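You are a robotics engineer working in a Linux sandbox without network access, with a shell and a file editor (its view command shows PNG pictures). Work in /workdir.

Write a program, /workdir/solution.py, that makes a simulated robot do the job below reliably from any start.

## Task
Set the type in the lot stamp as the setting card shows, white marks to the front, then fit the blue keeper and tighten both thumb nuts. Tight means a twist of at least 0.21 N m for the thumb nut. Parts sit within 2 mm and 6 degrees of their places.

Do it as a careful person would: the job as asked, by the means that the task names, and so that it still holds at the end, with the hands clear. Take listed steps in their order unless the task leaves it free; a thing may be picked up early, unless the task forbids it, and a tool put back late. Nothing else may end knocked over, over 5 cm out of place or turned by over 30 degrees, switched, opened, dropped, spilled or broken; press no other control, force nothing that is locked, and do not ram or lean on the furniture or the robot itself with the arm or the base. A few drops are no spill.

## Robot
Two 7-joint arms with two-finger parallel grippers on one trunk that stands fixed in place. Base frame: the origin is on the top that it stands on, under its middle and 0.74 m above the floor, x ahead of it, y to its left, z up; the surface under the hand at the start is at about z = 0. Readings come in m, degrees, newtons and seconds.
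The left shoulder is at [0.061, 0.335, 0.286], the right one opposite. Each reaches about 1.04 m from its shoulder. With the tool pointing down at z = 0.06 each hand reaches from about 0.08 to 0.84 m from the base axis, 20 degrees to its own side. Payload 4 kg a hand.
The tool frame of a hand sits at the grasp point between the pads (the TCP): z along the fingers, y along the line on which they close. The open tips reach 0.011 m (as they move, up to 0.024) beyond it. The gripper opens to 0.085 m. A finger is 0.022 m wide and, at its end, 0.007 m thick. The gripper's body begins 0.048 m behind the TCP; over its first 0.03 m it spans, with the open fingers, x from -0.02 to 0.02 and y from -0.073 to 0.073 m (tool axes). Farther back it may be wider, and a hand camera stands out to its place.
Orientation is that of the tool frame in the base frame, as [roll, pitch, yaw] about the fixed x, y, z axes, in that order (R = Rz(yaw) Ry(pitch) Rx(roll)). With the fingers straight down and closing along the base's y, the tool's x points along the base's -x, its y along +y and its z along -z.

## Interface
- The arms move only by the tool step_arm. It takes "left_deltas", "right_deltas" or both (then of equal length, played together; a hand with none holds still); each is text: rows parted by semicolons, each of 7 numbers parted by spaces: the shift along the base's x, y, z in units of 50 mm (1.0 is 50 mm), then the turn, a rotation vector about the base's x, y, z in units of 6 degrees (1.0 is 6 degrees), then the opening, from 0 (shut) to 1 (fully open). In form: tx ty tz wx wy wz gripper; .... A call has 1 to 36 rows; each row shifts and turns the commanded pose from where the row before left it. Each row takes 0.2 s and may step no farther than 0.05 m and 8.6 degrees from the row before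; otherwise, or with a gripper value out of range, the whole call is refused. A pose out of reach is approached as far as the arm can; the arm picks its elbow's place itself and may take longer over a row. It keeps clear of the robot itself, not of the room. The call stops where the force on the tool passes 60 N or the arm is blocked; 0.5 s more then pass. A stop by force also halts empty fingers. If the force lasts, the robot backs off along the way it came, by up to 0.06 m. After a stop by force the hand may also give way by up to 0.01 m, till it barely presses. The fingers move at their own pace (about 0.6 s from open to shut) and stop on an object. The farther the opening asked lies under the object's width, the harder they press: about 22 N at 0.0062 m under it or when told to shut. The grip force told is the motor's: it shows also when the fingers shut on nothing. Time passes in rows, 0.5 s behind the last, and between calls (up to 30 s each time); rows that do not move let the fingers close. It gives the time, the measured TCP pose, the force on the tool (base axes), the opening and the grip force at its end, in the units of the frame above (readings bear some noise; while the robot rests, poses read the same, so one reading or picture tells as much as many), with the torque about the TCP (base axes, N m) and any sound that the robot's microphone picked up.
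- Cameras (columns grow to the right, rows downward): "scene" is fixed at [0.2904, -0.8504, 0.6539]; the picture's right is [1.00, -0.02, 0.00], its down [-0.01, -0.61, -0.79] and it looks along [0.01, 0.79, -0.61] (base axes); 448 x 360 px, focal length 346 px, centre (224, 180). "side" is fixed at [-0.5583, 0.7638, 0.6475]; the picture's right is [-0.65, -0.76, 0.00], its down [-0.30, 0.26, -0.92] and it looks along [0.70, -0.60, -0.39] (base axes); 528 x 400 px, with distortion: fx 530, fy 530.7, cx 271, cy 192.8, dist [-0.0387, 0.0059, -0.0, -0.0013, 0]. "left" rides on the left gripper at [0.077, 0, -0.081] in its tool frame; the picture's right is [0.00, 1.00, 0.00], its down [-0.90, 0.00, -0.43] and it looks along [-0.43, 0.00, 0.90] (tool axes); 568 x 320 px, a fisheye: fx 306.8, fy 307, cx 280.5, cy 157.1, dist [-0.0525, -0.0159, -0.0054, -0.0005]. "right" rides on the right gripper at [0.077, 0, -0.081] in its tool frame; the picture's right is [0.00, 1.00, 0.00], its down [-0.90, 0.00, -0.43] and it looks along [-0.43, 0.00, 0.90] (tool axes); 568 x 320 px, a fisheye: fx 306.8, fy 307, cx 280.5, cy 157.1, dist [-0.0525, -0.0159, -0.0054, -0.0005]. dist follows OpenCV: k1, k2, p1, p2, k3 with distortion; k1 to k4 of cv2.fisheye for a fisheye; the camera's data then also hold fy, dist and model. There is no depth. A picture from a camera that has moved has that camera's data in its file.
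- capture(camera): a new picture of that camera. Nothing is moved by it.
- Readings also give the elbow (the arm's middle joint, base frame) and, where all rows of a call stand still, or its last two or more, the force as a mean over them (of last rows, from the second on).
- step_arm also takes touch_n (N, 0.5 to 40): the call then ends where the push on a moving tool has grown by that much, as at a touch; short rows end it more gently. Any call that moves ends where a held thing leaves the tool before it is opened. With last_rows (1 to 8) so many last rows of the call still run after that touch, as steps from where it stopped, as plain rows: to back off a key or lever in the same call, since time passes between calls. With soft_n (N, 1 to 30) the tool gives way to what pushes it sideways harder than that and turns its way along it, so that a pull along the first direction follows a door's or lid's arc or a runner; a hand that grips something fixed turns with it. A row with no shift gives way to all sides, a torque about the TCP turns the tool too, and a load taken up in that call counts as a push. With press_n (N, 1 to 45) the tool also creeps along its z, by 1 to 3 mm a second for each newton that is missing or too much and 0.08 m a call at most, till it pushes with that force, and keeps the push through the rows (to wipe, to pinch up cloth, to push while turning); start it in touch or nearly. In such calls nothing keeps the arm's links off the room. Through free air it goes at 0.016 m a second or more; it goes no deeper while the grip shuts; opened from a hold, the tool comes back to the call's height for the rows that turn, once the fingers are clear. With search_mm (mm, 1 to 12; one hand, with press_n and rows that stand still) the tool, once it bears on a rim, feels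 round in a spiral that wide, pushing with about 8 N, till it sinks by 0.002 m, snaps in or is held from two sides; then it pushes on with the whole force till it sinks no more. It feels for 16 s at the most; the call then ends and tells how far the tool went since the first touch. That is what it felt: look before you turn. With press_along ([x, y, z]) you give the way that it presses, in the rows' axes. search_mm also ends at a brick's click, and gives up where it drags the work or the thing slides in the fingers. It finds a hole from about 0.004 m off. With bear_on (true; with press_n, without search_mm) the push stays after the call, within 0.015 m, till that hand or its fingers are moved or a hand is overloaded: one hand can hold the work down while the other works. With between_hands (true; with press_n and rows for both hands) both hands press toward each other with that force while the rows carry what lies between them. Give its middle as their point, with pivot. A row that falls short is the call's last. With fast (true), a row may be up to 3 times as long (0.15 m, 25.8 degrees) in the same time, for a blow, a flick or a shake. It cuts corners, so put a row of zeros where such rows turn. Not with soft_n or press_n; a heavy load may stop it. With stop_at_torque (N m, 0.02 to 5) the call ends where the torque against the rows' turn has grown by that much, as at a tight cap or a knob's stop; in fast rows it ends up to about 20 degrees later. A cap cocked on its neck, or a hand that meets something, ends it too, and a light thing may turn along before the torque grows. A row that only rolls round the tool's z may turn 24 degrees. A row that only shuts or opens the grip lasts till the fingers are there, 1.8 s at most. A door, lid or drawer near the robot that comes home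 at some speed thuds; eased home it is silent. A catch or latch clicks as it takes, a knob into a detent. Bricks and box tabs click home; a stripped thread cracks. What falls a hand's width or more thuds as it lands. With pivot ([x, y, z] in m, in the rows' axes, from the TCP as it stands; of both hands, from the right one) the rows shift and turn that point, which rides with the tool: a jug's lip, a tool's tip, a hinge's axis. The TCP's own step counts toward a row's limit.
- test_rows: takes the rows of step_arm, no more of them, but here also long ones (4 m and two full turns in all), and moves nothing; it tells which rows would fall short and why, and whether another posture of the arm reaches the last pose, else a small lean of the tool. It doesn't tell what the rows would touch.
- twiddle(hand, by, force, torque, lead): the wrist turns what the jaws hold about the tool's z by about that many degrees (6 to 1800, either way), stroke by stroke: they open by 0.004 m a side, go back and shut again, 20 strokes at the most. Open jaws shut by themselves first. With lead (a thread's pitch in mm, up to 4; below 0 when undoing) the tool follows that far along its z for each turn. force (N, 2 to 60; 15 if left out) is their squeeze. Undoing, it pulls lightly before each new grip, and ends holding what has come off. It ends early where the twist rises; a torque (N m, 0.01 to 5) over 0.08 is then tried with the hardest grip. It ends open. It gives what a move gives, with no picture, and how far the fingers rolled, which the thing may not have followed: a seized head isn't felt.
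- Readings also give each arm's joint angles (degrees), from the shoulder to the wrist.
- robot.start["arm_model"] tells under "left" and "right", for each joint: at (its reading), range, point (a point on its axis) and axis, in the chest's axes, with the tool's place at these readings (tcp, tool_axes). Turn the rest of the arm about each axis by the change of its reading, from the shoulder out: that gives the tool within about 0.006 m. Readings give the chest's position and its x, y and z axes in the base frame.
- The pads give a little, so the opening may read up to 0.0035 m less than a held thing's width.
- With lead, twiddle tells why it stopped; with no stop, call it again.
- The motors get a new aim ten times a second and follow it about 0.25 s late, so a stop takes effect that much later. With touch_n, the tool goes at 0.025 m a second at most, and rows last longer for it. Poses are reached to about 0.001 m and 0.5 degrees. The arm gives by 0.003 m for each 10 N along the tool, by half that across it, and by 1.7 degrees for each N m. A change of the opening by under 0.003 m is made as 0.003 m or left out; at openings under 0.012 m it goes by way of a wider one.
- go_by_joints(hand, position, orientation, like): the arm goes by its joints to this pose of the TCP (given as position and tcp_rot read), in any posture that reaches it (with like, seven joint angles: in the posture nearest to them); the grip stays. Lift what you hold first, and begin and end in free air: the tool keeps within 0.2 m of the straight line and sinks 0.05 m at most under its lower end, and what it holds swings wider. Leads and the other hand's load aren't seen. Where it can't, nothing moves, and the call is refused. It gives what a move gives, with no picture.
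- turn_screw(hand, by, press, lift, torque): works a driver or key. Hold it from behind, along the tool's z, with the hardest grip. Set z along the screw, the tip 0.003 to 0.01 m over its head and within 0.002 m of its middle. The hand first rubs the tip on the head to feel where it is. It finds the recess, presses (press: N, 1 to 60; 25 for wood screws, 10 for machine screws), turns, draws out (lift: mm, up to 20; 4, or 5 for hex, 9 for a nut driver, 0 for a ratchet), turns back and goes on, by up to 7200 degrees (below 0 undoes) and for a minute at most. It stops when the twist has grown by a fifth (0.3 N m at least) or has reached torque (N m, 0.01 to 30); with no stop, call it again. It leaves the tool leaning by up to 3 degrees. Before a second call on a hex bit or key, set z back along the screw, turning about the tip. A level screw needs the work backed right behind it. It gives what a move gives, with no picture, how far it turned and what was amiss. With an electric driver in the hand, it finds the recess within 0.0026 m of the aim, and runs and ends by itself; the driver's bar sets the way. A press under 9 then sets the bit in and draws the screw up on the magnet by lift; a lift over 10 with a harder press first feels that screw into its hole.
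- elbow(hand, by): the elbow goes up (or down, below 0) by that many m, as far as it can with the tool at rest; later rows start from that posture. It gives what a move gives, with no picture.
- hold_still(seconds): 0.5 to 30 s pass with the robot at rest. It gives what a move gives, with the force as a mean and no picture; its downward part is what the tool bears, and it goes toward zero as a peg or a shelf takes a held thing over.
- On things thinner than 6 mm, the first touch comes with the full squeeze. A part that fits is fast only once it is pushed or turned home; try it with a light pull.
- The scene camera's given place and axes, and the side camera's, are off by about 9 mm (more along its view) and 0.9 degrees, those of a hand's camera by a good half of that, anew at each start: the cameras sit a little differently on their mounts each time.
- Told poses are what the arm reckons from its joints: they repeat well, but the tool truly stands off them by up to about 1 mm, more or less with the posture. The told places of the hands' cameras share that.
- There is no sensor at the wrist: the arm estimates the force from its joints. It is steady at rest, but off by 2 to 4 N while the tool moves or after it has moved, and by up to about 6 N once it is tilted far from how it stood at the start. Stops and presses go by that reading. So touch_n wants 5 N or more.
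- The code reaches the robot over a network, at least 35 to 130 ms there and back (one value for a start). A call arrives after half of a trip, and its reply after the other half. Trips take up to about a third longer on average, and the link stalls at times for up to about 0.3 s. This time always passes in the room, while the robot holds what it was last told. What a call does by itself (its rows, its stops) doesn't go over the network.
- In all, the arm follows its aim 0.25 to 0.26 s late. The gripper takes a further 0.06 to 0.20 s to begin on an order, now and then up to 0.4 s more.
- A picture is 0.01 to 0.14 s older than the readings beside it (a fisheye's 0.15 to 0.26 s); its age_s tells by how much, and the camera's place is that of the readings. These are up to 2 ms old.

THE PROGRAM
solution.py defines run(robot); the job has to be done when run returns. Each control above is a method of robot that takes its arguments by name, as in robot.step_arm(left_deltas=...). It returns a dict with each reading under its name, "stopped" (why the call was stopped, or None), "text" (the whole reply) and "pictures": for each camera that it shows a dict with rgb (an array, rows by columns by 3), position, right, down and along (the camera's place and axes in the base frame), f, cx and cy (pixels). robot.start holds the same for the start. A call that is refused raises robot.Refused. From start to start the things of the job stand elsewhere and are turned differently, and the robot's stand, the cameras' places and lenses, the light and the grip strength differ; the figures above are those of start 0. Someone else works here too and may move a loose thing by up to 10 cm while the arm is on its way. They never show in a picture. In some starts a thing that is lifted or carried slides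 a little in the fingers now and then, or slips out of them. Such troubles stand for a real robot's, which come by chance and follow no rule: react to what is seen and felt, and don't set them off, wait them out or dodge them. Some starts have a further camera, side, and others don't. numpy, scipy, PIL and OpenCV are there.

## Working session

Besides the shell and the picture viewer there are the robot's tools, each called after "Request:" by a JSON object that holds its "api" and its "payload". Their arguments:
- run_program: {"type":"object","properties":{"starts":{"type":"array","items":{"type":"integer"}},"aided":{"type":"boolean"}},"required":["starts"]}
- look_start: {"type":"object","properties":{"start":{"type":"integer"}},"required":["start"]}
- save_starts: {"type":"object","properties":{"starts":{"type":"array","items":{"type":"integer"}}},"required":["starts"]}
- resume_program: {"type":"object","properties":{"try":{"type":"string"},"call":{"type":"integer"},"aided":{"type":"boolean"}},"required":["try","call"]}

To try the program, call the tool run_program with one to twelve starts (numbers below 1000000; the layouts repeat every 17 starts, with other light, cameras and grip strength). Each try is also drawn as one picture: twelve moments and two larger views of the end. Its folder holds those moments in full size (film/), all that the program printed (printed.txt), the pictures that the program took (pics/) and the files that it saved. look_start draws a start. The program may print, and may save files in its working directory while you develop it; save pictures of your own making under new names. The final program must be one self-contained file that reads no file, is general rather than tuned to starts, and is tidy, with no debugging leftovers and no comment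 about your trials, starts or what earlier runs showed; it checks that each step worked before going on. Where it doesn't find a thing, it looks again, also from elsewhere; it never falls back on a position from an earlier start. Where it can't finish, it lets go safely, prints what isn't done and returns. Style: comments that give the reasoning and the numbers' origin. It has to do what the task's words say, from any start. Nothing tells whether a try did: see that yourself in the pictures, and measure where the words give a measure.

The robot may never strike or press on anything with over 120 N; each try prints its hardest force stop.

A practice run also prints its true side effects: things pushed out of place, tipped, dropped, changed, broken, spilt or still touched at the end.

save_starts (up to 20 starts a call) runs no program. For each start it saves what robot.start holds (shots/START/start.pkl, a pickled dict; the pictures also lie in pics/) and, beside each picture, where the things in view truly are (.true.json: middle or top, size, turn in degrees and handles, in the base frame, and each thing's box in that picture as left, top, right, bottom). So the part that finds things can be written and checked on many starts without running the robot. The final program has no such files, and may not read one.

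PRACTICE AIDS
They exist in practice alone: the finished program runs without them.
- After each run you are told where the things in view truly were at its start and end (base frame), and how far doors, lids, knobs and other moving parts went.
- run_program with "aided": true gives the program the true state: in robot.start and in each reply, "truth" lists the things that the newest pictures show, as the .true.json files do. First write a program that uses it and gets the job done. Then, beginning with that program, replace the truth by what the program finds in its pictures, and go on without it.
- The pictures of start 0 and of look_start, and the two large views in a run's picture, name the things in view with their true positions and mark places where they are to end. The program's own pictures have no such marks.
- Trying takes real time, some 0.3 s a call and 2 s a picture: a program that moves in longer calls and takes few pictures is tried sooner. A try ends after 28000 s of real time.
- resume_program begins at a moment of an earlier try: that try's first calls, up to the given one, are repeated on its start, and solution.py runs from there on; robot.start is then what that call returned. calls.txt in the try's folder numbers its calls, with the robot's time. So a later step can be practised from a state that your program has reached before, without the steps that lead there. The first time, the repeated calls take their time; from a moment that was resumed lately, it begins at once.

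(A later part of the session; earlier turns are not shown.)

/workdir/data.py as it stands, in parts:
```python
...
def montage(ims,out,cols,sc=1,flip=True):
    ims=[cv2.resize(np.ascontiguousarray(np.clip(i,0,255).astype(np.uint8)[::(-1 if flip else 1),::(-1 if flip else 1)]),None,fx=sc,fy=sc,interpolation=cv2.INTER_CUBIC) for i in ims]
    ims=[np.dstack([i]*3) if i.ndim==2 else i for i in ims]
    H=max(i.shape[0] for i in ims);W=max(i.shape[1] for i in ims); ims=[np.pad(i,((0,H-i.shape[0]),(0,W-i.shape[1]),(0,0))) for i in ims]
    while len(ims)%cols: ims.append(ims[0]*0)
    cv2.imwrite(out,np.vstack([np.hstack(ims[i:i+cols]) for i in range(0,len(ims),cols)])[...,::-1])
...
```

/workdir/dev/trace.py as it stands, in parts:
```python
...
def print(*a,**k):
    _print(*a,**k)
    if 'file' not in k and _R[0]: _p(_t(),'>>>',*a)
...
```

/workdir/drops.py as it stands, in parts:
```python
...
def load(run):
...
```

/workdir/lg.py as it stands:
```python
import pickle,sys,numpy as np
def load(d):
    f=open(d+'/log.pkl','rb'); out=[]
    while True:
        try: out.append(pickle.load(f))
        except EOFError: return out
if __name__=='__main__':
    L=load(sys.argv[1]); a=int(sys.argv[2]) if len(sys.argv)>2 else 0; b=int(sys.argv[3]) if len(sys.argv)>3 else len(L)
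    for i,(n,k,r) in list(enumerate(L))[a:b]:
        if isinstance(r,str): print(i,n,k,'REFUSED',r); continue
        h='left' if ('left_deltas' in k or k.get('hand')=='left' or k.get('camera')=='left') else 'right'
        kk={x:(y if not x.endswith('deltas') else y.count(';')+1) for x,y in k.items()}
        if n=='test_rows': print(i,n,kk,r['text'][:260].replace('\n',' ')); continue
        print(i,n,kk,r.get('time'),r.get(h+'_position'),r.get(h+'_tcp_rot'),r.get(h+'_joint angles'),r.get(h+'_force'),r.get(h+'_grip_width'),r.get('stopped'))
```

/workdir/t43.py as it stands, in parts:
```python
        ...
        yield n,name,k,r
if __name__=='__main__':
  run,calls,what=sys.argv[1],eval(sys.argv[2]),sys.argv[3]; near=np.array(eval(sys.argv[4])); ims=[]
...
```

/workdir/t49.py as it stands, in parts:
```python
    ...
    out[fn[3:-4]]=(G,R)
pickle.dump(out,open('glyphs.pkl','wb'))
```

```bash
cd /workdir && cat > t50.py <<'E'
import pickle,numpy as np,cv2,sys
from scipy.optimize import linear_sum_assignment as lsa
D=pickle.load(open('glyphs.pkl','rb')); ROW='1KRG34527P'; NAMES='1KRG34527PCFJ'
def pm(patch,sq,sign,height,o):
    p=patch.mean(2).astype(np.float32); h,w=p.shape; H,W=o.get('win',(80,62)); p=p[(h-H)//2:(h+H)//2,(w-W)//2:(w+W)//2]; best=-1
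    TH,TW=o.get('tm',(56,50)); hp=o.get('hp',0)
    if hp: p=cv2.GaussianBlur(p,(0,0),o.get('pre',.1)); p=p-o.get('k',1)*cv2.GaussianBlur(p,(0,0),hp)
    for st in o.get('st',(.8,.9,1,1.1)):
        rows=round(height/.00025); cols=min(round(st*rows*sign.shape[1]/sign.shape[0]),48)
        t=np.zeros((90,90),np.float32); a,b=(90-rows)//2,(90-cols)//2; t[a:a+rows,b:b+cols]=cv2.resize(sign,(cols,rows))
        bl=o.get('bl',1.5); t=cv2.GaussianBlur(t,(0,0),bl,sigmaY=bl/sq)
        if o.get('gam',1)!=1: t=t**o['gam']
        if hp: t=cv2.GaussianBlur(t,(0,0),o.get('pre',.1)); t=t-o.get('k',1)*cv2.GaussianBlur(t,(0,0),hp)
        t=t[(90-TH)//2:(90+TH)//2,(90-TW)//2:(90+TW)//2]
        best=max(best,cv2.matchTemplate(p,t,cv2.TM_CCOEFF_NORMED).max())
    return best
def scores(run,o):
    G,R=D[run]; S=np.zeros((2,10,13))
    for i,g in enumerate(G):
        for j,n in enumerate(NAMES):
            for k,(sign,h) in enumerate(((g,o.get('h0',.01)),(g[:,::-1],o.get('h1',.0117)))):
                L=R[n][o.get('fr',2)][k]; S[k,i,j]=np.average([pm(p,sq,sign,h,o) for p,sq,d in L],weights=[(sq/d)**2 for p,sq,d in L]) if L else np.nan
    return S
def report(name,Ss,f):
    M=[];T=[]
    for S in Ss:
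        S=f(S); tot=np.trace(S); m=[]
        for i in range(10):
            S2=S.copy(); S2[i,i]=-9; x,y=lsa(S2,maximize=True); m.append(tot-S2[x,y].sum())
        M.append(m); T.append(np.diag(S))
    M=np.array(M); print('  %-5s'%name,'true min %.2f'%np.min(T),'min',' '.join('%s%.2f'%(c,x) for c,x in zip(ROW,M.min(0)) if c in '1KRGP'),' z',' '.join('%s%.1f'%(c,x) for c,x in zip(ROW,M.mean(0)/M.std(0)) if c in '1KRGP'))
def go(o):
    Ss=[scores(r,o) for r in D]; return Ss
if __name__=='__main__':
    from multiprocessing import Pool
    O=eval(sys.argv[1])
    for o,Ss in zip(O,Pool(2).map(go,O)):
        print(o)
        report('both',Ss,lambda S:np.nanmean(S,0)); report('mark',Ss,lambda S:np.nan_to_num(S[0])); report('face',Ss,lambda S:S[1])
E
export OMP_NUM_THREADS=1 OPENBLAS_NUM_THREADS=1; time python3 t50.py "[dict(fr=0),dict(fr=1),dict(fr=2),dict(hp=6),dict(hp=4,pre=1),dict(hp=6,k=.6),dict(bl=2.2),dict(bl=1)]"
```

```text
{'fr': 0}
  both  true min 0.80 min 10.05 K0.11 R0.05 G0.10 P0.05  z 15.4 K4.3 R5.6 G6.7 P5.7
  mark  true min 0.00 min 1-0.79 K-0.74 R-0.66 G-0.71 P-0.73  z 10.8 K0.5 R0.6 G0.4 P0.1
  face  true min 0.75 min 1-0.06 K0.13 R0.05 G0.09 P-0.01  z 1-0.5 K7.0 R3.5 G4.7 P2.9
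{'fr': 1}
  both  true min 0.75 min 10.01 K0.09 R0.11 G0.10 P0.06  z 14.2 K4.2 R9.0 G6.6 P6.2
  mark  true min 0.63 min 1-0.18 K-0.12 R-0.04 G-0.09 P-0.12  z 12.3 K1.6 R4.0 G2.8 P1.8
  face  true min 0.76 min 1-0.06 K0.11 R0.05 G0.09 P-0.01  z 1-0.6 K6.3 R3.7 G4.7 P2.8
{'fr': 2}
  both  true min 0.76 min 10.01 K0.11 R0.10 G0.09 P0.06  z 14.1 K4.4 R9.3 G6.6 P6.1
  mark  true min 0.64 min 1-0.16 K-0.10 R-0.02 G-0.07 P-0.10  z 12.4 K1.6 R4.2 G3.1 P1.9
  face  true min 0.76 min 1-0.06 K0.13 R0.05 G0.09 P-0.01  z 1-0.6 K7.2 R3.7 G4.7 P2.9
{'hp': 6}
  both  true min 0.69 min 10.02 K0.16 R0.08 G0.06 P0.04  z 13.9 K6.3 R8.0 G7.1 P4.6
  mark  true min 0.62 min 10.01 K0.14 R0.09 G0.05 P0.03  z 13.4 K4.9 R6.3 G4.7 P2.9
  face  true min 0.62 min 1-0.11 K0.03 R-0.07 G-0.02 P-0.08  z 1-1.4 K3.9 R0.8 G2.3 P1.0
{'hp': 4, 'pre': 1}
  both  true min 0.63 min 10.01 K0.14 R0.07 G0.06 P0.04  z 13.3 K5.3 R6.7 G6.6 P4.0
  mark  true min 0.59 min 1-0.03 K0.14 R0.07 G0.05 P0.02  z 13.2 K4.9 R5.1 G4.5 P2.0
  face  true min 0.58 min 1-0.14 K-0.01 R-0.11 G-0.06 P-0.11  z 1-2.1 K2.4 R-0.2 G0.9 P0.0
{'hp': 6, 'k': 0.6}
  both  true min 0.77 min 10.06 K0.18 R0.10 G0.08 P0.06  z 15.2 K6.6 R9.9 G7.6 P6.8
  mark  true min 0.72 min 1-0.02 K0.10 R0.12 G0.05 P0.05  z 13.4 K3.6 R8.4 G5.7 P4.7
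  face  true min 0.71 min 1-0.08 K0.10 R0.00 G0.03 P-0.03  z 1-1.0 K6.3 R2.7 G4.0 P2.8
{'bl': 2.2}
  both  true min 0.77 min 10.01 K0.10 R0.10 G0.09 P0.06  z 14.3 K4.2 R9.0 G6.4 P6.3
  mark  true min 0.65 min 1-0.16 K-0.12 R-0.04 G-0.07 P-0.10  z 12.3 K1.4 R3.5 G3.1 P1.9
  face  true min 0.78 min 1-0.05 K0.14 R0.06 G0.10 P0.00  z 1-0.4 K7.1 R4.0 G5.1 P3.3
{'bl': 1}
  both  true min 0.74 min 10.01 K0.12 R0.10 G0.09 P0.05  z 13.9 K4.4 R9.1 G6.7 P5.7
  mark  true min 0.62 min 1-0.17 K-0.11 R-0.04 G-0.09 P-0.12  z 12.2 K1.6 R3.8 G2.8 P1.5
  face  true min 0.75 min 1-0.07 K0.12 R0.04 G0.08 P-0.02  z 1-0.7 K7.1 R3.5 G4.4 P2.7
real	2m20.314s
user	4m29.943s
sys	0m0.352s
```

```bash
cd /workdir && python3 - <<'E'
s=open('t50.py').read()
s=s.replace("p=patch.mean(2).astype(np.float32); h,w","p=(patch[...,2] if o.get('blue') else patch.mean(2)).astype(np.float32)\n    if o.get('th'): p=cv2.morphologyEx(p,cv2.MORPH_TOPHAT,cv2.getStructuringElement(cv2.MORPH_ELLIPSE,(o['th'],)*2))\n    h,w")
s=s.replace("        t=t[(90-TH)//2","        if 'pad' in o: TH,TW=rows+2*o['pad'],min(cols+2*o['pad'],60)\n        t=t[(90-TH)//2")
s=s.replace("report('both',Ss,lambda S:np.nanmean(S,0));","report('both',Ss,lambda S:np.nanmean(S,0)); report('2:1',Ss,lambda S:(2*S[0]+S[1])/3);")
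open('t50.py','w').write(s)
E
export OMP_NUM_THREADS=1 OPENBLAS_NUM_THREADS=1; time python3 t50.py "[dict(th=21),dict(th=31),dict(tm=(50,40)),dict(tm=(50,44),blue=1),dict(th=21,tm=(50,44),bl=2),dict(pad=3),dict(th=21,h0=.0093),dict(th=21,st=(.9,1,1.1))]"
```

```text
{'th': 21}
  both  true min 0.77 min 10.02 K0.03 R0.03 G0.07 P0.02  z 14.5 K2.4 R3.2 G7.8 P3.3
  2:1   true min 0.78 min 10.03 K0.03 R0.03 G0.06 P0.01  z 14.7 K2.6 R3.7 G6.6 P2.7
  mark  true min 0.73 min 1-0.04 K0.03 R0.02 G0.01 P-0.04  z 12.6 K2.5 R3.0 G2.9 P1.5
  face  true min 0.71 min 1-0.06 K-0.04 R-0.04 G0.09 P-0.04  z 1-0.6 K1.0 R1.0 G6.1 P1.3
{'th': 31}
  both  true min 0.82 min 10.03 K0.14 R0.07 G0.08 P0.04  z 15.2 K5.4 R4.8 G7.7 P4.2
  2:1   true min 0.84 min 10.05 K0.11 R0.07 G0.07 P0.03  z 15.1 K5.3 R4.8 G7.7 P3.6
  mark  true min 0.83 min 10.03 K0.06 R0.06 G0.05 P0.00  z 13.6 K3.6 R4.5 G6.0 P2.4
  face  true min 0.76 min 1-0.03 K0.11 R0.04 G0.08 P0.01  z 1-0.2 K5.5 R3.8 G6.0 P3.7
{'tm': (50, 40)}
  both  true min 0.83 min 1-0.00 K0.20 R0.14 G0.11 P0.07  z 14.0 K7.4 R12.5 G6.4 P8.2
  2:1   true min 0.82 min 10.00 K0.17 R0.15 G0.09 P0.06  z 14.2 K6.4 R13.9 G6.3 P7.2
  mark  true min 0.78 min 1-0.02 K0.09 R0.14 G0.07 P0.03  z 13.5 K3.9 R10.1 G5.5 P4.5
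  face  true min 0.71 min 1-0.04 K0.24 R0.11 G0.10 P0.04  z 1-0.1 K10.9 R6.0 G5.6 P6.2
{'tm': (50, 44), 'blue': 1}
  both  true min 0.83 min 1-0.00 K0.16 R0.13 G0.10 P0.06  z 13.9 K6.2 R12.8 G6.7 P7.7
  2:1   true min 0.82 min 10.00 K0.14 R0.14 G0.09 P0.05  z 13.9 K5.4 R13.3 G6.4 P6.9
  mark  true min 0.79 min 1-0.04 K0.08 R0.12 G0.06 P0.03  z 13.2 K3.6 R9.5 G5.1 P4.6
  face  true min 0.75 min 1-0.04 K0.20 R0.09 G0.10 P0.03  z 1-0.4 K9.9 R6.3 G6.1 P5.7
{'th': 21, 'tm': (50, 44), 'bl': 2}
  both  true min 0.70 min 10.02 K-0.00 R-0.00 G0.08 P0.02  z 14.1 K1.8 R2.2 G7.3 P2.8
  2:1   true min 0.71 min 10.02 K-0.00 R0.00 G0.07 P0.01  z 14.6 K1.9 R2.8 G6.6 P2.6
  mark  true min 0.71 min 1-0.08 K-0.01 R-0.03 G-0.00 P-0.08  z 12.2 K1.8 R2.5 G2.9 P1.3
  face  true min 0.66 min 1-0.09 K-0.11 R-0.11 G0.06 P-0.11  z 1-0.9 K0.3 R0.3 G4.5 P0.4
{'pad': 3}
  both  true min 0.80 min 1-0.00 K0.21 R0.17 G0.11 P0.08  z 13.6 K8.3 R12.7 G6.8 P7.6
  2:1   true min 0.77 min 1-0.01 K0.18 R0.18 G0.11 P0.08  z 13.6 K6.8 R16.0 G6.8 P7.3
  mark  true min 0.72 min 1-0.01 K0.13 R0.18 G0.08 P0.06  z 13.2 K4.5 R13.6 G6.1 P5.7
  face  true min 0.71 min 1-0.06 K0.21 R0.09 G0.10 P0.00  z 10.1 K10.0 R5.5 G5.1 P4.3
{'th': 21, 'h0': 0.0093}
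  both  true min 0.77 min 10.03 K0.03 R0.03 G0.08 P0.03  z 14.5 K2.4 R3.3 G8.3 P3.7
  2:1   true min 0.77 min 10.03 K0.04 R0.04 G0.06 P0.02  z 14.7 K2.7 R3.6 G7.5 P3.2
  mark  true min 0.74 min 1-0.09 K0.02 R-0.00 G-0.01 P-0.04  z 12.2 K2.3 R2.6 G3.2 P1.8
  face  true min 0.71 min 1-0.06 K-0.04 R-0.04 G0.09 P-0.04  z 1-0.6 K1.0 R1.0 G6.1 P1.3
{'th': 21, 'st': (0.9, 1, 1.1)}
  both  true min 0.77 min 10.02 K0.04 R0.04 G0.07 P0.03  z 14.2 K2.6 R3.8 G7.7 P3.6
  2:1   true min 0.78 min 10.03 K0.04 R0.04 G0.06 P0.02  z 14.4 K2.8 R4.2 G6.5 P2.9
  mark  true min 0.73 min 1-0.02 K0.04 R0.04 G0.03 P-0.02  z 12.8 K2.6 R3.5 G3.2 P1.7
  face  true min 0.69 min 1-0.04 K-0.01 R-0.01 G0.10 P0.01  z 1-0.4 K1.5 R1.5 G7.0 P2.4
real	2m22.067s
user	4m37.046s
sys	0m0.464s
```

```bash
cd /workdir && cat > t51.py <<'E'
from t50 import *
from data import montage
o=dict(tm=(50,40)); res=[]
for r in D:
    S=scores(r,o); m=S[:,0,0]-S[:,0,12]; res.append((np.nanmean(m),r,S[:,0,0].round(2),S[:,0,12].round(2)))
res.sort(key=lambda x:x[0]); ims=[]
for x in res[:6]+res[-2:]:
    print(x); G,R=D[x[1]]; row=[cv2.resize(G[0]*255,None,fx=80/len(G[0]),fy=80/len(G[0]))]
    for n in '1J':
        for k in(0,1):
            L=[np.clip(p*(3 if k==0 else 1.3),0,255) for p,_,_ in R[n][2][k]][:2]; row+=L+[np.zeros((4,4,3))]*(2-len(L))
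    ims+=row
montage(ims,'m.png',9,1.5,flip=False)
E
python3 t51.py
```

```text
(np.float64(-0.0002525898457733655), '040_start21', array([0.81, 0.87]), array([0.8 , 0.88]))
(np.float64(0.028226467120576915), '036_start21', array([0.88, 0.87]), array([0.82, 0.88]))
(np.float64(0.038246944268490624), '041_start21', array([0.88, 0.89]), array([0.82, 0.87]))
(np.float64(0.05903259236495528), '041_start19', array([0.95, 0.84]), array([0.82, 0.85]))
(np.float64(0.05925814781334221), '040_start19', array([0.96, 0.85]), array([0.82, 0.87]))
(np.float64(0.06479060927180447), '036_start19', array([0.96, 0.85]), array([0.82, 0.86]))
(np.float64(0.10311892507596687), '029_start6', array([0.98, 0.86]), array([0.78, 0.86]))
(np.float64(0.11100397730422878), '035_start16', array([0.98, 0.84]), array([0.75, 0.85]))
```

View /workdir/m.png

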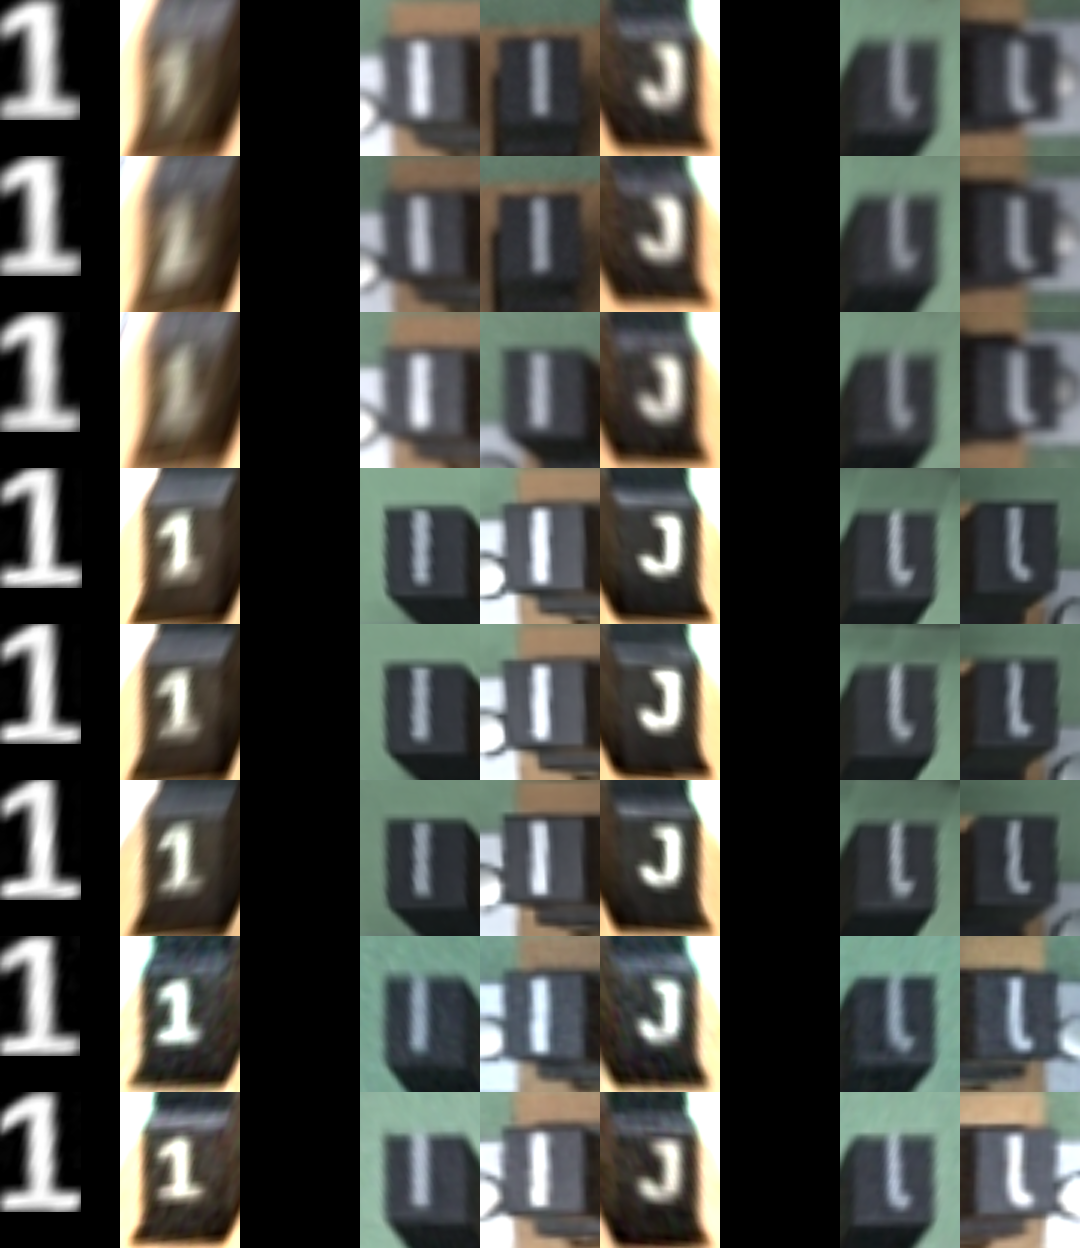

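```bash
cd /workdir && python3 - <<'E'
import pickle,numpy as np
D=pickle.load(open('glyphs.pkl','rb'))
seen=set()
for r,(G,R) in D.items():
    k=int(r.split('start')[1])%17
    if k in seen: continue
    seen.add(k); print(k,r,' '.join('%s%.2f'%(n,max([x[1] for x in R[n][2][0]]+[0])) for n in 'KPR123457CFGJ'))
E
python3 lay.py | head -20; cat mock.py | head -60; sed -n 1,45p runs/035_start1/trace.txt | cut -c1-160 | head -30
```

```text
2 027_start2 K0.41 P0.44 R0.45 10.41 20.44 30.45 40.44 50.41 70.58 C0.62 F0.63 G0.62 J0.58
3 027_start3 K0.41 P0.43 R0.44 10.41 20.44 30.45 40.44 50.41 70.58 C0.62 F0.63 G0.62 J0.59
0 028_start0 K0.44 P0.47 R0.48 10.44 20.47 30.48 40.47 50.44 70.61 C0.65 F0.66 G0.65 J0.61
5 029_start5 K0.41 P0.44 R0.44 10.58 20.62 30.63 40.62 50.57 70.58 C0.61 F0.63 G0.61 J0.57
6 029_start6 K0.40 P0.43 R0.44 10.58 20.62 30.63 40.62 50.57 70.57 C0.61 F0.63 G0.62 J0.57
7 029_start7 K0.45 P0.48 R0.49 10.45 20.48 30.49 40.48 50.45 70.62 C0.66 F0.67 G0.65 J0.61
8 029_start8 K0.41 P0.44 R0.45 10.40 20.44 30.45 40.44 50.41 70.58 C0.62 F0.63 G0.62 J0.57
10 030_start10 K0.43 P0.45 R0.46 10.60 20.64 30.65 40.64 50.60 70.60 C0.64 F0.65 G0.64 J0.60
11 030_start11 K0.43 P0.46 R0.47 10.60 20.64 30.65 40.64 50.59 70.60 C0.64 F0.66 G0.64 J0.60
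16 030_start16 K0.41 P0.44 R0.45 10.58 20.63 30.64 40.63 50.59 70.58 C0.62 F0.64 G0.62 J0.58
4 036_start21 K0.44 P0.47 R0.48 10.28 20.31 30.31 40.31 50.29 70.61 C0.65 F0.66 G0.65 J0.61
9 037_start26 K0.43 P0.46 R0.47 10.43 20.46 30.46 40.45 50.42 70.61 C0.64 F0.65 G0.63 J0.60
12 037_start29 K0.42 P0.46 R0.47 10.60 20.64 30.66 40.65 50.60 70.59 C0.64 F0.66 G0.64 J0.60
13 037_start30 K0.42 P0.45 R0.46 10.59 20.63 30.64 40.63 50.59 70.60 C0.64 F0.65 G0.64 J0.60
14 037_start31 K0.44 P0.48 R0.49 10.43 20.47 30.49 40.48 50.45 70.60 C0.65 F0.67 G0.66 J0.62
15 037_start32 K0.43 P0.46 R0.46 10.43 20.45 30.46 40.46 50.43 70.60 C0.63 F0.64 G0.64 J0.60
[[-175.0, 175.0], [-126.0, 126.0], [-175.0, 175.0], [2.0, 145.0], [-175.0, 175.0], [-117.0, 117.0], [-175.0, 175.0]] [[-175.0, 175.0], [-126.0, 126.0], [-175.0, 175.0], [2.0, 145.0], [-175.0, 175.0], [-117.0, 117.0], [-175.0, 175.0]]
0 C [ 0.38 -0.03] -90 L (-0.37,-0.31) R (0.30,-0.31) | spa(0.46,-0.01)89 spa(-0.03,-0.11)94 kee(0.11,-0.18)172 nut(0.21,-0.09) nut(0.29,-0.09)
1 C [0.32 0.02] -90 L (-0.32,-0.26) R (0.35,-0.26) | spa(0.49,-0.05)162 spa(0.29,-0.16)34 kee(-0.05,-0.18)162 car(0.12,0.23)179 nut(0.13,-0.14) nut(0.33,-0.09)
2 C [ 0.38 -0.03] -90 L (-0.37,-0.31) R (0.30,-0.31) | spa(0.43,-0.03)173 spa(0.31,0.11)173 kee(-0.04,-0.21)174 car(-0.12,0.19)175 nut(0.12,-0.10) nut(0.21,-0.05)
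3 C [ 0.38 -0.03] -90 L (-0.37,-0.31) R (0.30,-0.31) | spa(0.12,-0.09)163 spa(0.13,-0.15)0 kee(-0.03,-0.19)23 car(-0.00,0.18)179 nut(0.24,-0.02) nut(0.35,-0.04)
4 C [0.32 0.02] -90 L (-0.32,-0.26) R (0.35,-0.26) | spa(0.22,-0.12)165 spa(0.34,-0.12)171 kee(0.11,-0.20)10 car(0.01,0.20)178 nut(0.16,-0.06) nut(0.28,-0.06)
5 C [ 0.38 -0.13] -90 L (-0.47,-0.31) R (0.21,-0.31) | spa(0.32,-0.00)60 spa(0.18,-0.16)122 kee(-0.04,-0.11)13 car(-0.10,0.19)6 nut(0.17,-0.06) nut(0.31,-0.05)
6 C [ 0.38 -0.08] -90 L (-0.42,-0.31) R (0.26,-0.31) | spa(0.00,0.11)40 spa(0.24,-0.02)12 kee(-0.01,-0.13)23 nut(0.17,-0.15) nut(0.27,-0.16)
7 C [ 0.38 -0.03] -90 L (-0.37,-0.31) R (0.30,-0.31) | spa(0.26,-0.16)129 spa(0.14,-0.12)62 kee(-0.03,-0.17)11 nut(0.22,-0.10) nut(0.26,-0.03)
8 C [ 0.38 -0.03] -90 L (-0.37,-0.31) R (0.30,-0.31) | spa(0.41,0.16)0 spa(0.18,-0.01)2 kee(0.03,-0.14)172 nut(0.23,-0.06) nut(0.25,-0.13)
9 C [0.38 0.02] -90 L (-0.32,-0.31) R (0.35,-0.31) | spa(0.01,0.07)23 spa(0.17,-0.09)35 kee(-0.02,-0.17)20 car(0.11,0.24)176 nut(0.21,-0.14) nut(0.29,-0.11)
10 C [0.39 0.14] -135 L (0.09,-0.37) R (0.56,0.10) | spa(0.35,-0.07)4 spa(0.34,-0.03)175 kee(-0.09,-0.26)144 car(0.05,0.20)4 nut(0.17,-0.08) nut(0.23,-0.14)
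11 C [ 0.38 -0.13] -90 L (-0.47,-0.31) R (0.21,-0.31) | spa(0.12,-0.11)102 spa(0.18,0.08)62 kee(0.06,-0.12)12 car(-0.03,0.21)178 nut(0.11,-0.20) nut(0.30,-0.17)
12 C [ 0.32 -0.13] -90 L (-0.47,-0.26) R (0.21,-0.26) | spa(0.23,0.12)60 spa(0.42,-0.04)15 kee(-0.02,-0.16)19 car(-0.01,0.24)177 nut(0.16,-0.18) nut(0.33,-0.11)
13 C [ 0.38 -0.13] -90 L (-0.47,-0.31) R (0.21,-0.31) | spa(0.32,0.19)8 spa(0.23,0.12)110 kee(0.02,-0.21)44 nut(0.16,-0.09) nut(0.35,-0.05)
14 C [ 0.38 -0.03] -90 L (-0.37,-0.31) R (0.30,-0.31) | spa(0.41,-0.14)55 spa(0.04,-0.09)82 kee(-0.09,-0.19)9 nut(0.15,-0.08) nut(0.23,-0.22)
15 C [ 0.38 -0.03] -90 L (-0.37,-0.31) R (0.30,-0.31) | spa(0.23,-0.16)143 spa(0.50,-0.01)75 kee(-0.02,-0.17)7 car(-0.06,0.21)170 nut(0.20,-0.07) nut(0.32,-0.06)
16 C [ 0.38 -0.13] -90 L (-0.47,-0.31) R (0.21,-0.31) | spa(0.26,-0.16)147 spa(0.09,0.06)65 kee(-0.20,-0.25)12 car(0.07,0.22)2 nut(0.14,-0.07) nut(0.34,-0.08)
"""Kinematic stand-in built from the published arm model, for checking plans offline."""
import numpy as np,pickle
from sol import *
import lay
class Mock:
    class Refused(Exception): pass
    def __init__(s,n):
        s.start=lay.start(n); s.R=Room(s); s.arms={a.name:a for a in s.R.arms}
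        s.q={k:a.joints for k,a in s.arms.items()}; s.w={k:.085 for k in s.q}; s.t=0; s.calls={}; s.least=1; s.bad=[]
    def cnt(s,k): s.calls[k]=s.calls.get(k,0)+1
    def reply(s,stopped=None):
        r={'time':s.t,'stopped':stopped,'text':''}
        for k,a in s.arms.items():
            T,_,p=a.forward(s.q[k]); r[k+'_position']=T[:3,3].tolist(); r[k+'_tcp_rot']=Rotation.from_matrix(T[:3,:3]).as_euler('xyz',True).tolist()
            r[k+'_joint angles']=np.degrees(s.q[k]).round(2).tolist(); r[k+'_grip_width']=s.w[k]; r[k+'_elbow']=p[3]; r[k+'_force']=[0,0,0]
        return r
    def skel(s,k,q):
        T,_,p=s.arms[k].forward(q); P=[s.arms[k].foot,p[1],p[3],p[5],carry(T,(0,0,-.06))]
        return np.vstack([np.linspace(a,b,8) for a,b in zip(P,P[1:])]+[carry(T,[(.06,0,-.1)])])
    def gap(s,k,q):
        o='left' if k=='right' else 'right'
        return norm(s.skel(k,q)[:,None]-s.skel(o,s.q[o])[None],axis=2).min()-.095
    def sim(s,kw):
        k='left' if 'left_deltas' in kw else 'right'; a=s.arms[k]; T=a.forward(s.q[k])[0]; path=[]
        for r in kw[k+'_deltas'].split(';'):
            v=np.array(r.split(),float); T=advance(T,v[:3]*.05,np.radians(v[3:6]*6)); path.append(T)
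        tr=a.follow(s.q[k],path)
        ok=tr is not None and (tr>a.limits[:,0]-.1*np.eye(7)[5]).all() and (tr<a.limits[:,1]).all()
        g=min(s.gap(k,q) for q in tr[::-2]) if ok else 0
        return k,tr,ok,g,len(path),v[6]
    def test_rows(s,**kw):
        s.cnt('test'); k,tr,ok,g,n,_=s.sim(kw); return {'text':'every row is in reach' if ok and g>.01 else 'fall short'}
    def step_arm(s,**kw):
        s.cnt('step'); k,tr,ok,g,n,w=s.sim(kw); s.t+=n*.2+.5; s.w[k]=w*.085
        if not ok: s.bad.append('limit'); return s.reply('blocked')
        s.least=min(s.least,g); s.q[k]=tr[-1]; return s.reply()
    def hold_still(s,seconds): s.t+=seconds; return s.reply()
    def elbow(s,hand,by):
        s.cnt('elbow'); a=s.arms[hand]; q=s.q[hand]; T=a.forward(q)[0]
        for _ in range(60):
            _,J,p=a.forward(q); n=np.linalg.svd(J)[2][-1]
            c=[a.follow(q+d*.05*n,[T]) for d in(1,-1)]; c=[t[-1] for t in c if t is not None and (t[-1]>a.limits[:,0]).all() and (t[-1]<a.limits[:,1]).all()]
            c=[x for x in c if a.forward(x)[2][3,2]>p[3,2]+1e-5]
            if not c: break
            q=c[0]
        s.q[hand]=q; s.t+=3; return s.reply()
    def go_by_joints(s,hand,position,like,orientation):
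        s.cnt('joints'); a=s.arms[hand]; tr=a.follow(np.radians(like),[pose(position,Rotation.from_euler('xyz',orientation,True).as_matrix())])
        if tr is None: raise s.Refused('no')
        s.q[hand]=tr[-1]; s.t+=5; return s.reply()
   9.5 #11 find_chase (array([0.328, 0.028]), -90)
  16.1 #17 look_down [-0.    0.12  0.  ]
  17.9 #23 call right elbow  
  24.2 #31 call right go_by_joints  
  40.6 #39 call right go_by_joints  
  49.3 #48 look_down [-0.25 -0.08  0.  ]
  54.4 #52 look_down [-0.  -0.2  0. ]
  59.0 #56 look_down [ 0.3  -0.08  0.  ]
  91.5 #75 calibrate left n=4 sup 0.98 [-0.4  3.   0.5]
 117.7 #93 calibrate right n=8 sup 0.95 [ 1.5 -1.1  0.3]
 125.1 #97 find_keeper (-47.4 -183.4 -0.1|162.2 0.0)
 133.8 #105 set_front (216.3 30.1 7.9|-0.7 0.0) 0.11 False
 133.8 #105 set_front (258.0 30.0 7.9|0.1 0.0) 0.11 False
 133.8 #105 set_front (300.2 28.6 7.9|0.9 0.0) 0.12 False
 143.4 #111 set_front (-383.9 -80.0 7.9|-0.1 0.0) 0.00 True
 143.4 #111 set_front (-341.8 -80.0 7.9|-1.0 0.0) 0.00 True
 143.4 #111 set_front (-299.3 -80.5 7.9|1.4 0.0) 0.00 True
 143.4 #111 set_front (-257.9 -80.2 7.9|1.4 0.0) 0.00 True
 143.4 #111 set_front (-216.1 -80.2 7.9|0.8 0.0) 0.00 True
 153.2 #119 set_front (-216.4 30.2 7.9|-0.3 0.0) 0.15 False
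 153.2 #119 scores [0.86 0.93 0.81 0.91 0.94 0.88 0.92 0.91 0.89 0.95] margins [0.06 0.2  0.1  0.14 0.26 0.19 0.26 0.3  0.2  0.1 ]
 153.2 #119 sightings n=4 0.49(135 -140 12) 0.48(325 -95 12) 0.47(285 -165 12) 0.46(495 -50 12) 0.21(465 -55 40)
 169.8 #128 recognise NUT n=2 cov 0.93 sup 0.98 (133.6 -142.1 -0.1|86.2 0.0)
 183.1 #136 recognise SPACER n=2 cov 0.57 sup 0.31 (333.9 -92.5 77.0|42.7 159.7)
 190.9 #140 recognise NUT n=3 cov 0.93 sup 0.92 (328.3 -93.4 -0.1|91.6 0.0)
 208.6 #148 recognise SPACER n=2 cov 0.64 sup 0.78 (286.9 -161.6 -0.1|-148.8 0.0)
 214.1 #149 call right elbow  
 232.3 #158 recognise SPACER n=2 cov 0.72 sup 0.86 (490.1 -51.8 -0.1|164.1 0.0)
 232.3 #158 survey 1KRG_3452_7P
 254.1 #162 call left go_by_joints  
```

```bash
cd /workdir && sed -n 60,100p mock.py; cat dry.py
```

```text
import sys,time,numpy as np,lay
from sol import *
from mock import Mock
SEAT={}
for row,(x0,y) in zip(('12345','7CFGJ','KPR'),((-.384,-.08),(-.384,.03),(.216,.03))):
    for i,c in enumerate(row): SEAT[c]=(x0+.042*i,y)
CARDS={0:(0.568,-0.075,-85)}
def world(n):
    m=Mock(n); room=Room(m); T=lay.truths(n); C=lay.chase_of(T)
    room.chase=Thing(CHASE,C,'chase'); room.things=[room.chase]+[Thing(HOLDER,C@shift(x,y),'holder') for x,y in((-.3,-.08),(-.3,.03),(.3,.03))]
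    room.things+=[Thing(TYPE,C@shift(*SEAT[c],.008),c) for c in SEAT]
    room.walls=[Thing(Shape([((-2,.33,0),(2,1,2))]),C)]
    card=C@shift(0,.14)
    for t in T:
        F=flat(*t['centre'][:2],t['yaw'])
        if 'card' in t['name']: card=F@shift(0,-.0965)
        if 'nut' in t['name']: room.things.append(Thing(NUT,F,'nut'))
        if 'keeper' in t['name']: room.things.append(Thing(KEEPER,F,'keeper'))
        if 'spacer' in t['name']:
            if t['tilt']==90: F=F@shift(z=.01)@turn(X,90)@shift(z=-.017)
            if t['tilt']==61: F=F@shift(z=.014)@turn(Y,-61)@shift(z=-.017)
            room.things.append(Thing(SPACER,F,'_'))
    room.walls.append(Thing(CARD,card@turn(X,62)))
    room.worker=room.arms[n!=10]
    for a in room.arms: a.calibrated=True
    return m,room
def do(m,room,part,goals,log):
    for k in range(4):
        t=time.time(); final=True
        mv=direct_move(room,part,goals)
        if mv is None: final=False; mv=detour(room,part)
        if mv is None: log.append(part.name+':NONE'); return
        a=mv.arm; log.append('%s:%s%d/%d%s'%(part.name,a.name[0],slant(mv.pick).round(),slant(mv.place).round(),'' if final else '*'))
        try:
            a.set_grip(.085); a.travel(overhead(mv.pick),[mv.pick]); a.set_grip(mv.grasp.width); a.go([mv.pick]); room.things.remove(part); a.load=part; a.hold=inverse(mv.grasp.tool)
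            a.go([overhead(mv.pick)]); a.travel(overhead(mv.place),[mv.place]); a.go([mv.place]); a.load=None; part.frame=mv.goal; part.set_aside=True; room.things.append(part); a.go([overhead(mv.place)])
        except Trouble as e: log.append('TROUBLE(%s)'%e); a.load=None; return
        if time.time()-t>8: log.append('[%ds]'%(time.time()-t))
        if final: return
if __name__=='__main__':
  for n in map(int,sys.argv[1:]):
    t=time.time(); m,room=world(n); C=room.chase.frame; log=[]; done=[]
    for a in room.arms: a.go([at_height(a.tool,.36)])
    for c,x in list(zip('1KRG_3452_7P',POCKETS))+[('keeper',0),('nut',-.122),('nut',.122)]:
        p=[t for t in room.things if t.name==c and t not in done][0]; done.append(p)
        G=C@shift(x,0,{'keeper':.046,'nut':.054}.get(c,.02))
        do(m,room,p,G,log)
    print(n,' '.join(log),'|',round(m.t),m.calls,round(m.least,3),m.bad,round(time.time()-t))
```

```bash
cd /workdir && sed -i "s/sign.shape\[0\]),48)/sign.shape[0]),o.get('mx',48))/" t50.py && python3 - <<'E'
s=open('t50.py').read()
s=s.replace("ROW='1KRG","D={k:v for k,v in D.items() if not k.endswith('start21')}; ROW='1KRG")
open('t50.py','w').write(s)
E
export OMP_NUM_THREADS=1 OPENBLAS_NUM_THREADS=1; time python3 t50.py "[dict(tm=(50,40),mx=40),dict(tm=(50,40),mx=40,fr=0),dict(tm=(50,40),mx=40,win=(88,68)),dict(tm=(50,40),mx=40,hp=6,k=.5),dict(tm=(48,38),mx=38,bl=2),dict(tm=(50,40),mx=40,h0=.0095,h1=.0115)]" | grep -v "2:1\|face"
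```

```text
{'tm': (50, 40), 'mx': 40}
  both  true min 0.83 min 10.06 K0.20 R0.14 G0.12 P0.07  z 17.1 K7.4 R12.7 G7.4 P8.0
  mark  true min 0.87 min 10.10 K0.12 R0.15 G0.07 P0.04  z 16.8 K4.6 R10.9 G5.6 P5.0
{'tm': (50, 40), 'mx': 40, 'fr': 0}
  both  true min 0.82 min 10.06 K0.20 R0.12 G0.12 P0.07  z 16.4 K7.4 R9.0 G7.6 P8.0
  mark  true min 0.87 min 10.11 K0.12 R0.12 G0.07 P0.04  z 16.5 K4.5 R8.7 G5.8 P5.0
{'tm': (50, 40), 'mx': 40, 'win': (88, 68)}
  both  true min 0.83 min 10.06 K0.20 R0.14 G0.12 P0.07  z 17.1 K7.4 R12.7 G7.4 P8.0
  mark  true min 0.87 min 10.10 K0.12 R0.15 G0.07 P0.04  z 16.8 K4.6 R10.9 G5.6 P5.0
{'tm': (50, 40), 'mx': 40, 'hp': 6, 'k': 0.5}
  both  true min 0.81 min 10.05 K0.23 R0.13 G0.11 P0.07  z 16.3 K9.0 R11.8 G8.4 P7.8
  mark  true min 0.84 min 10.13 K0.16 R0.15 G0.07 P0.05  z 17.6 K5.2 R11.8 G6.5 P4.8
{'tm': (48, 38), 'mx': 38, 'bl': 2}
  both  true min 0.82 min 10.06 K0.21 R0.15 G0.13 P0.07  z 17.1 K8.0 R11.8 G7.6 P8.4
  mark  true min 0.90 min 10.11 K0.13 R0.16 G0.08 P0.05  z 17.7 K5.3 R11.3 G5.5 P5.3
{'tm': (50, 40), 'mx': 40, 'h0': 0.0095, 'h1': 0.0115}
  both  true min 0.84 min 10.06 K0.19 R0.14 G0.13 P0.07  z 17.2 K6.9 R14.0 G7.4 P8.0
  mark  true min 0.88 min 10.10 K0.12 R0.14 G0.08 P0.05  z 16.5 K4.4 R8.9 G5.8 P5.0
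real	1m35.993s
user	3m6.307s
sys	0m0.423s
```

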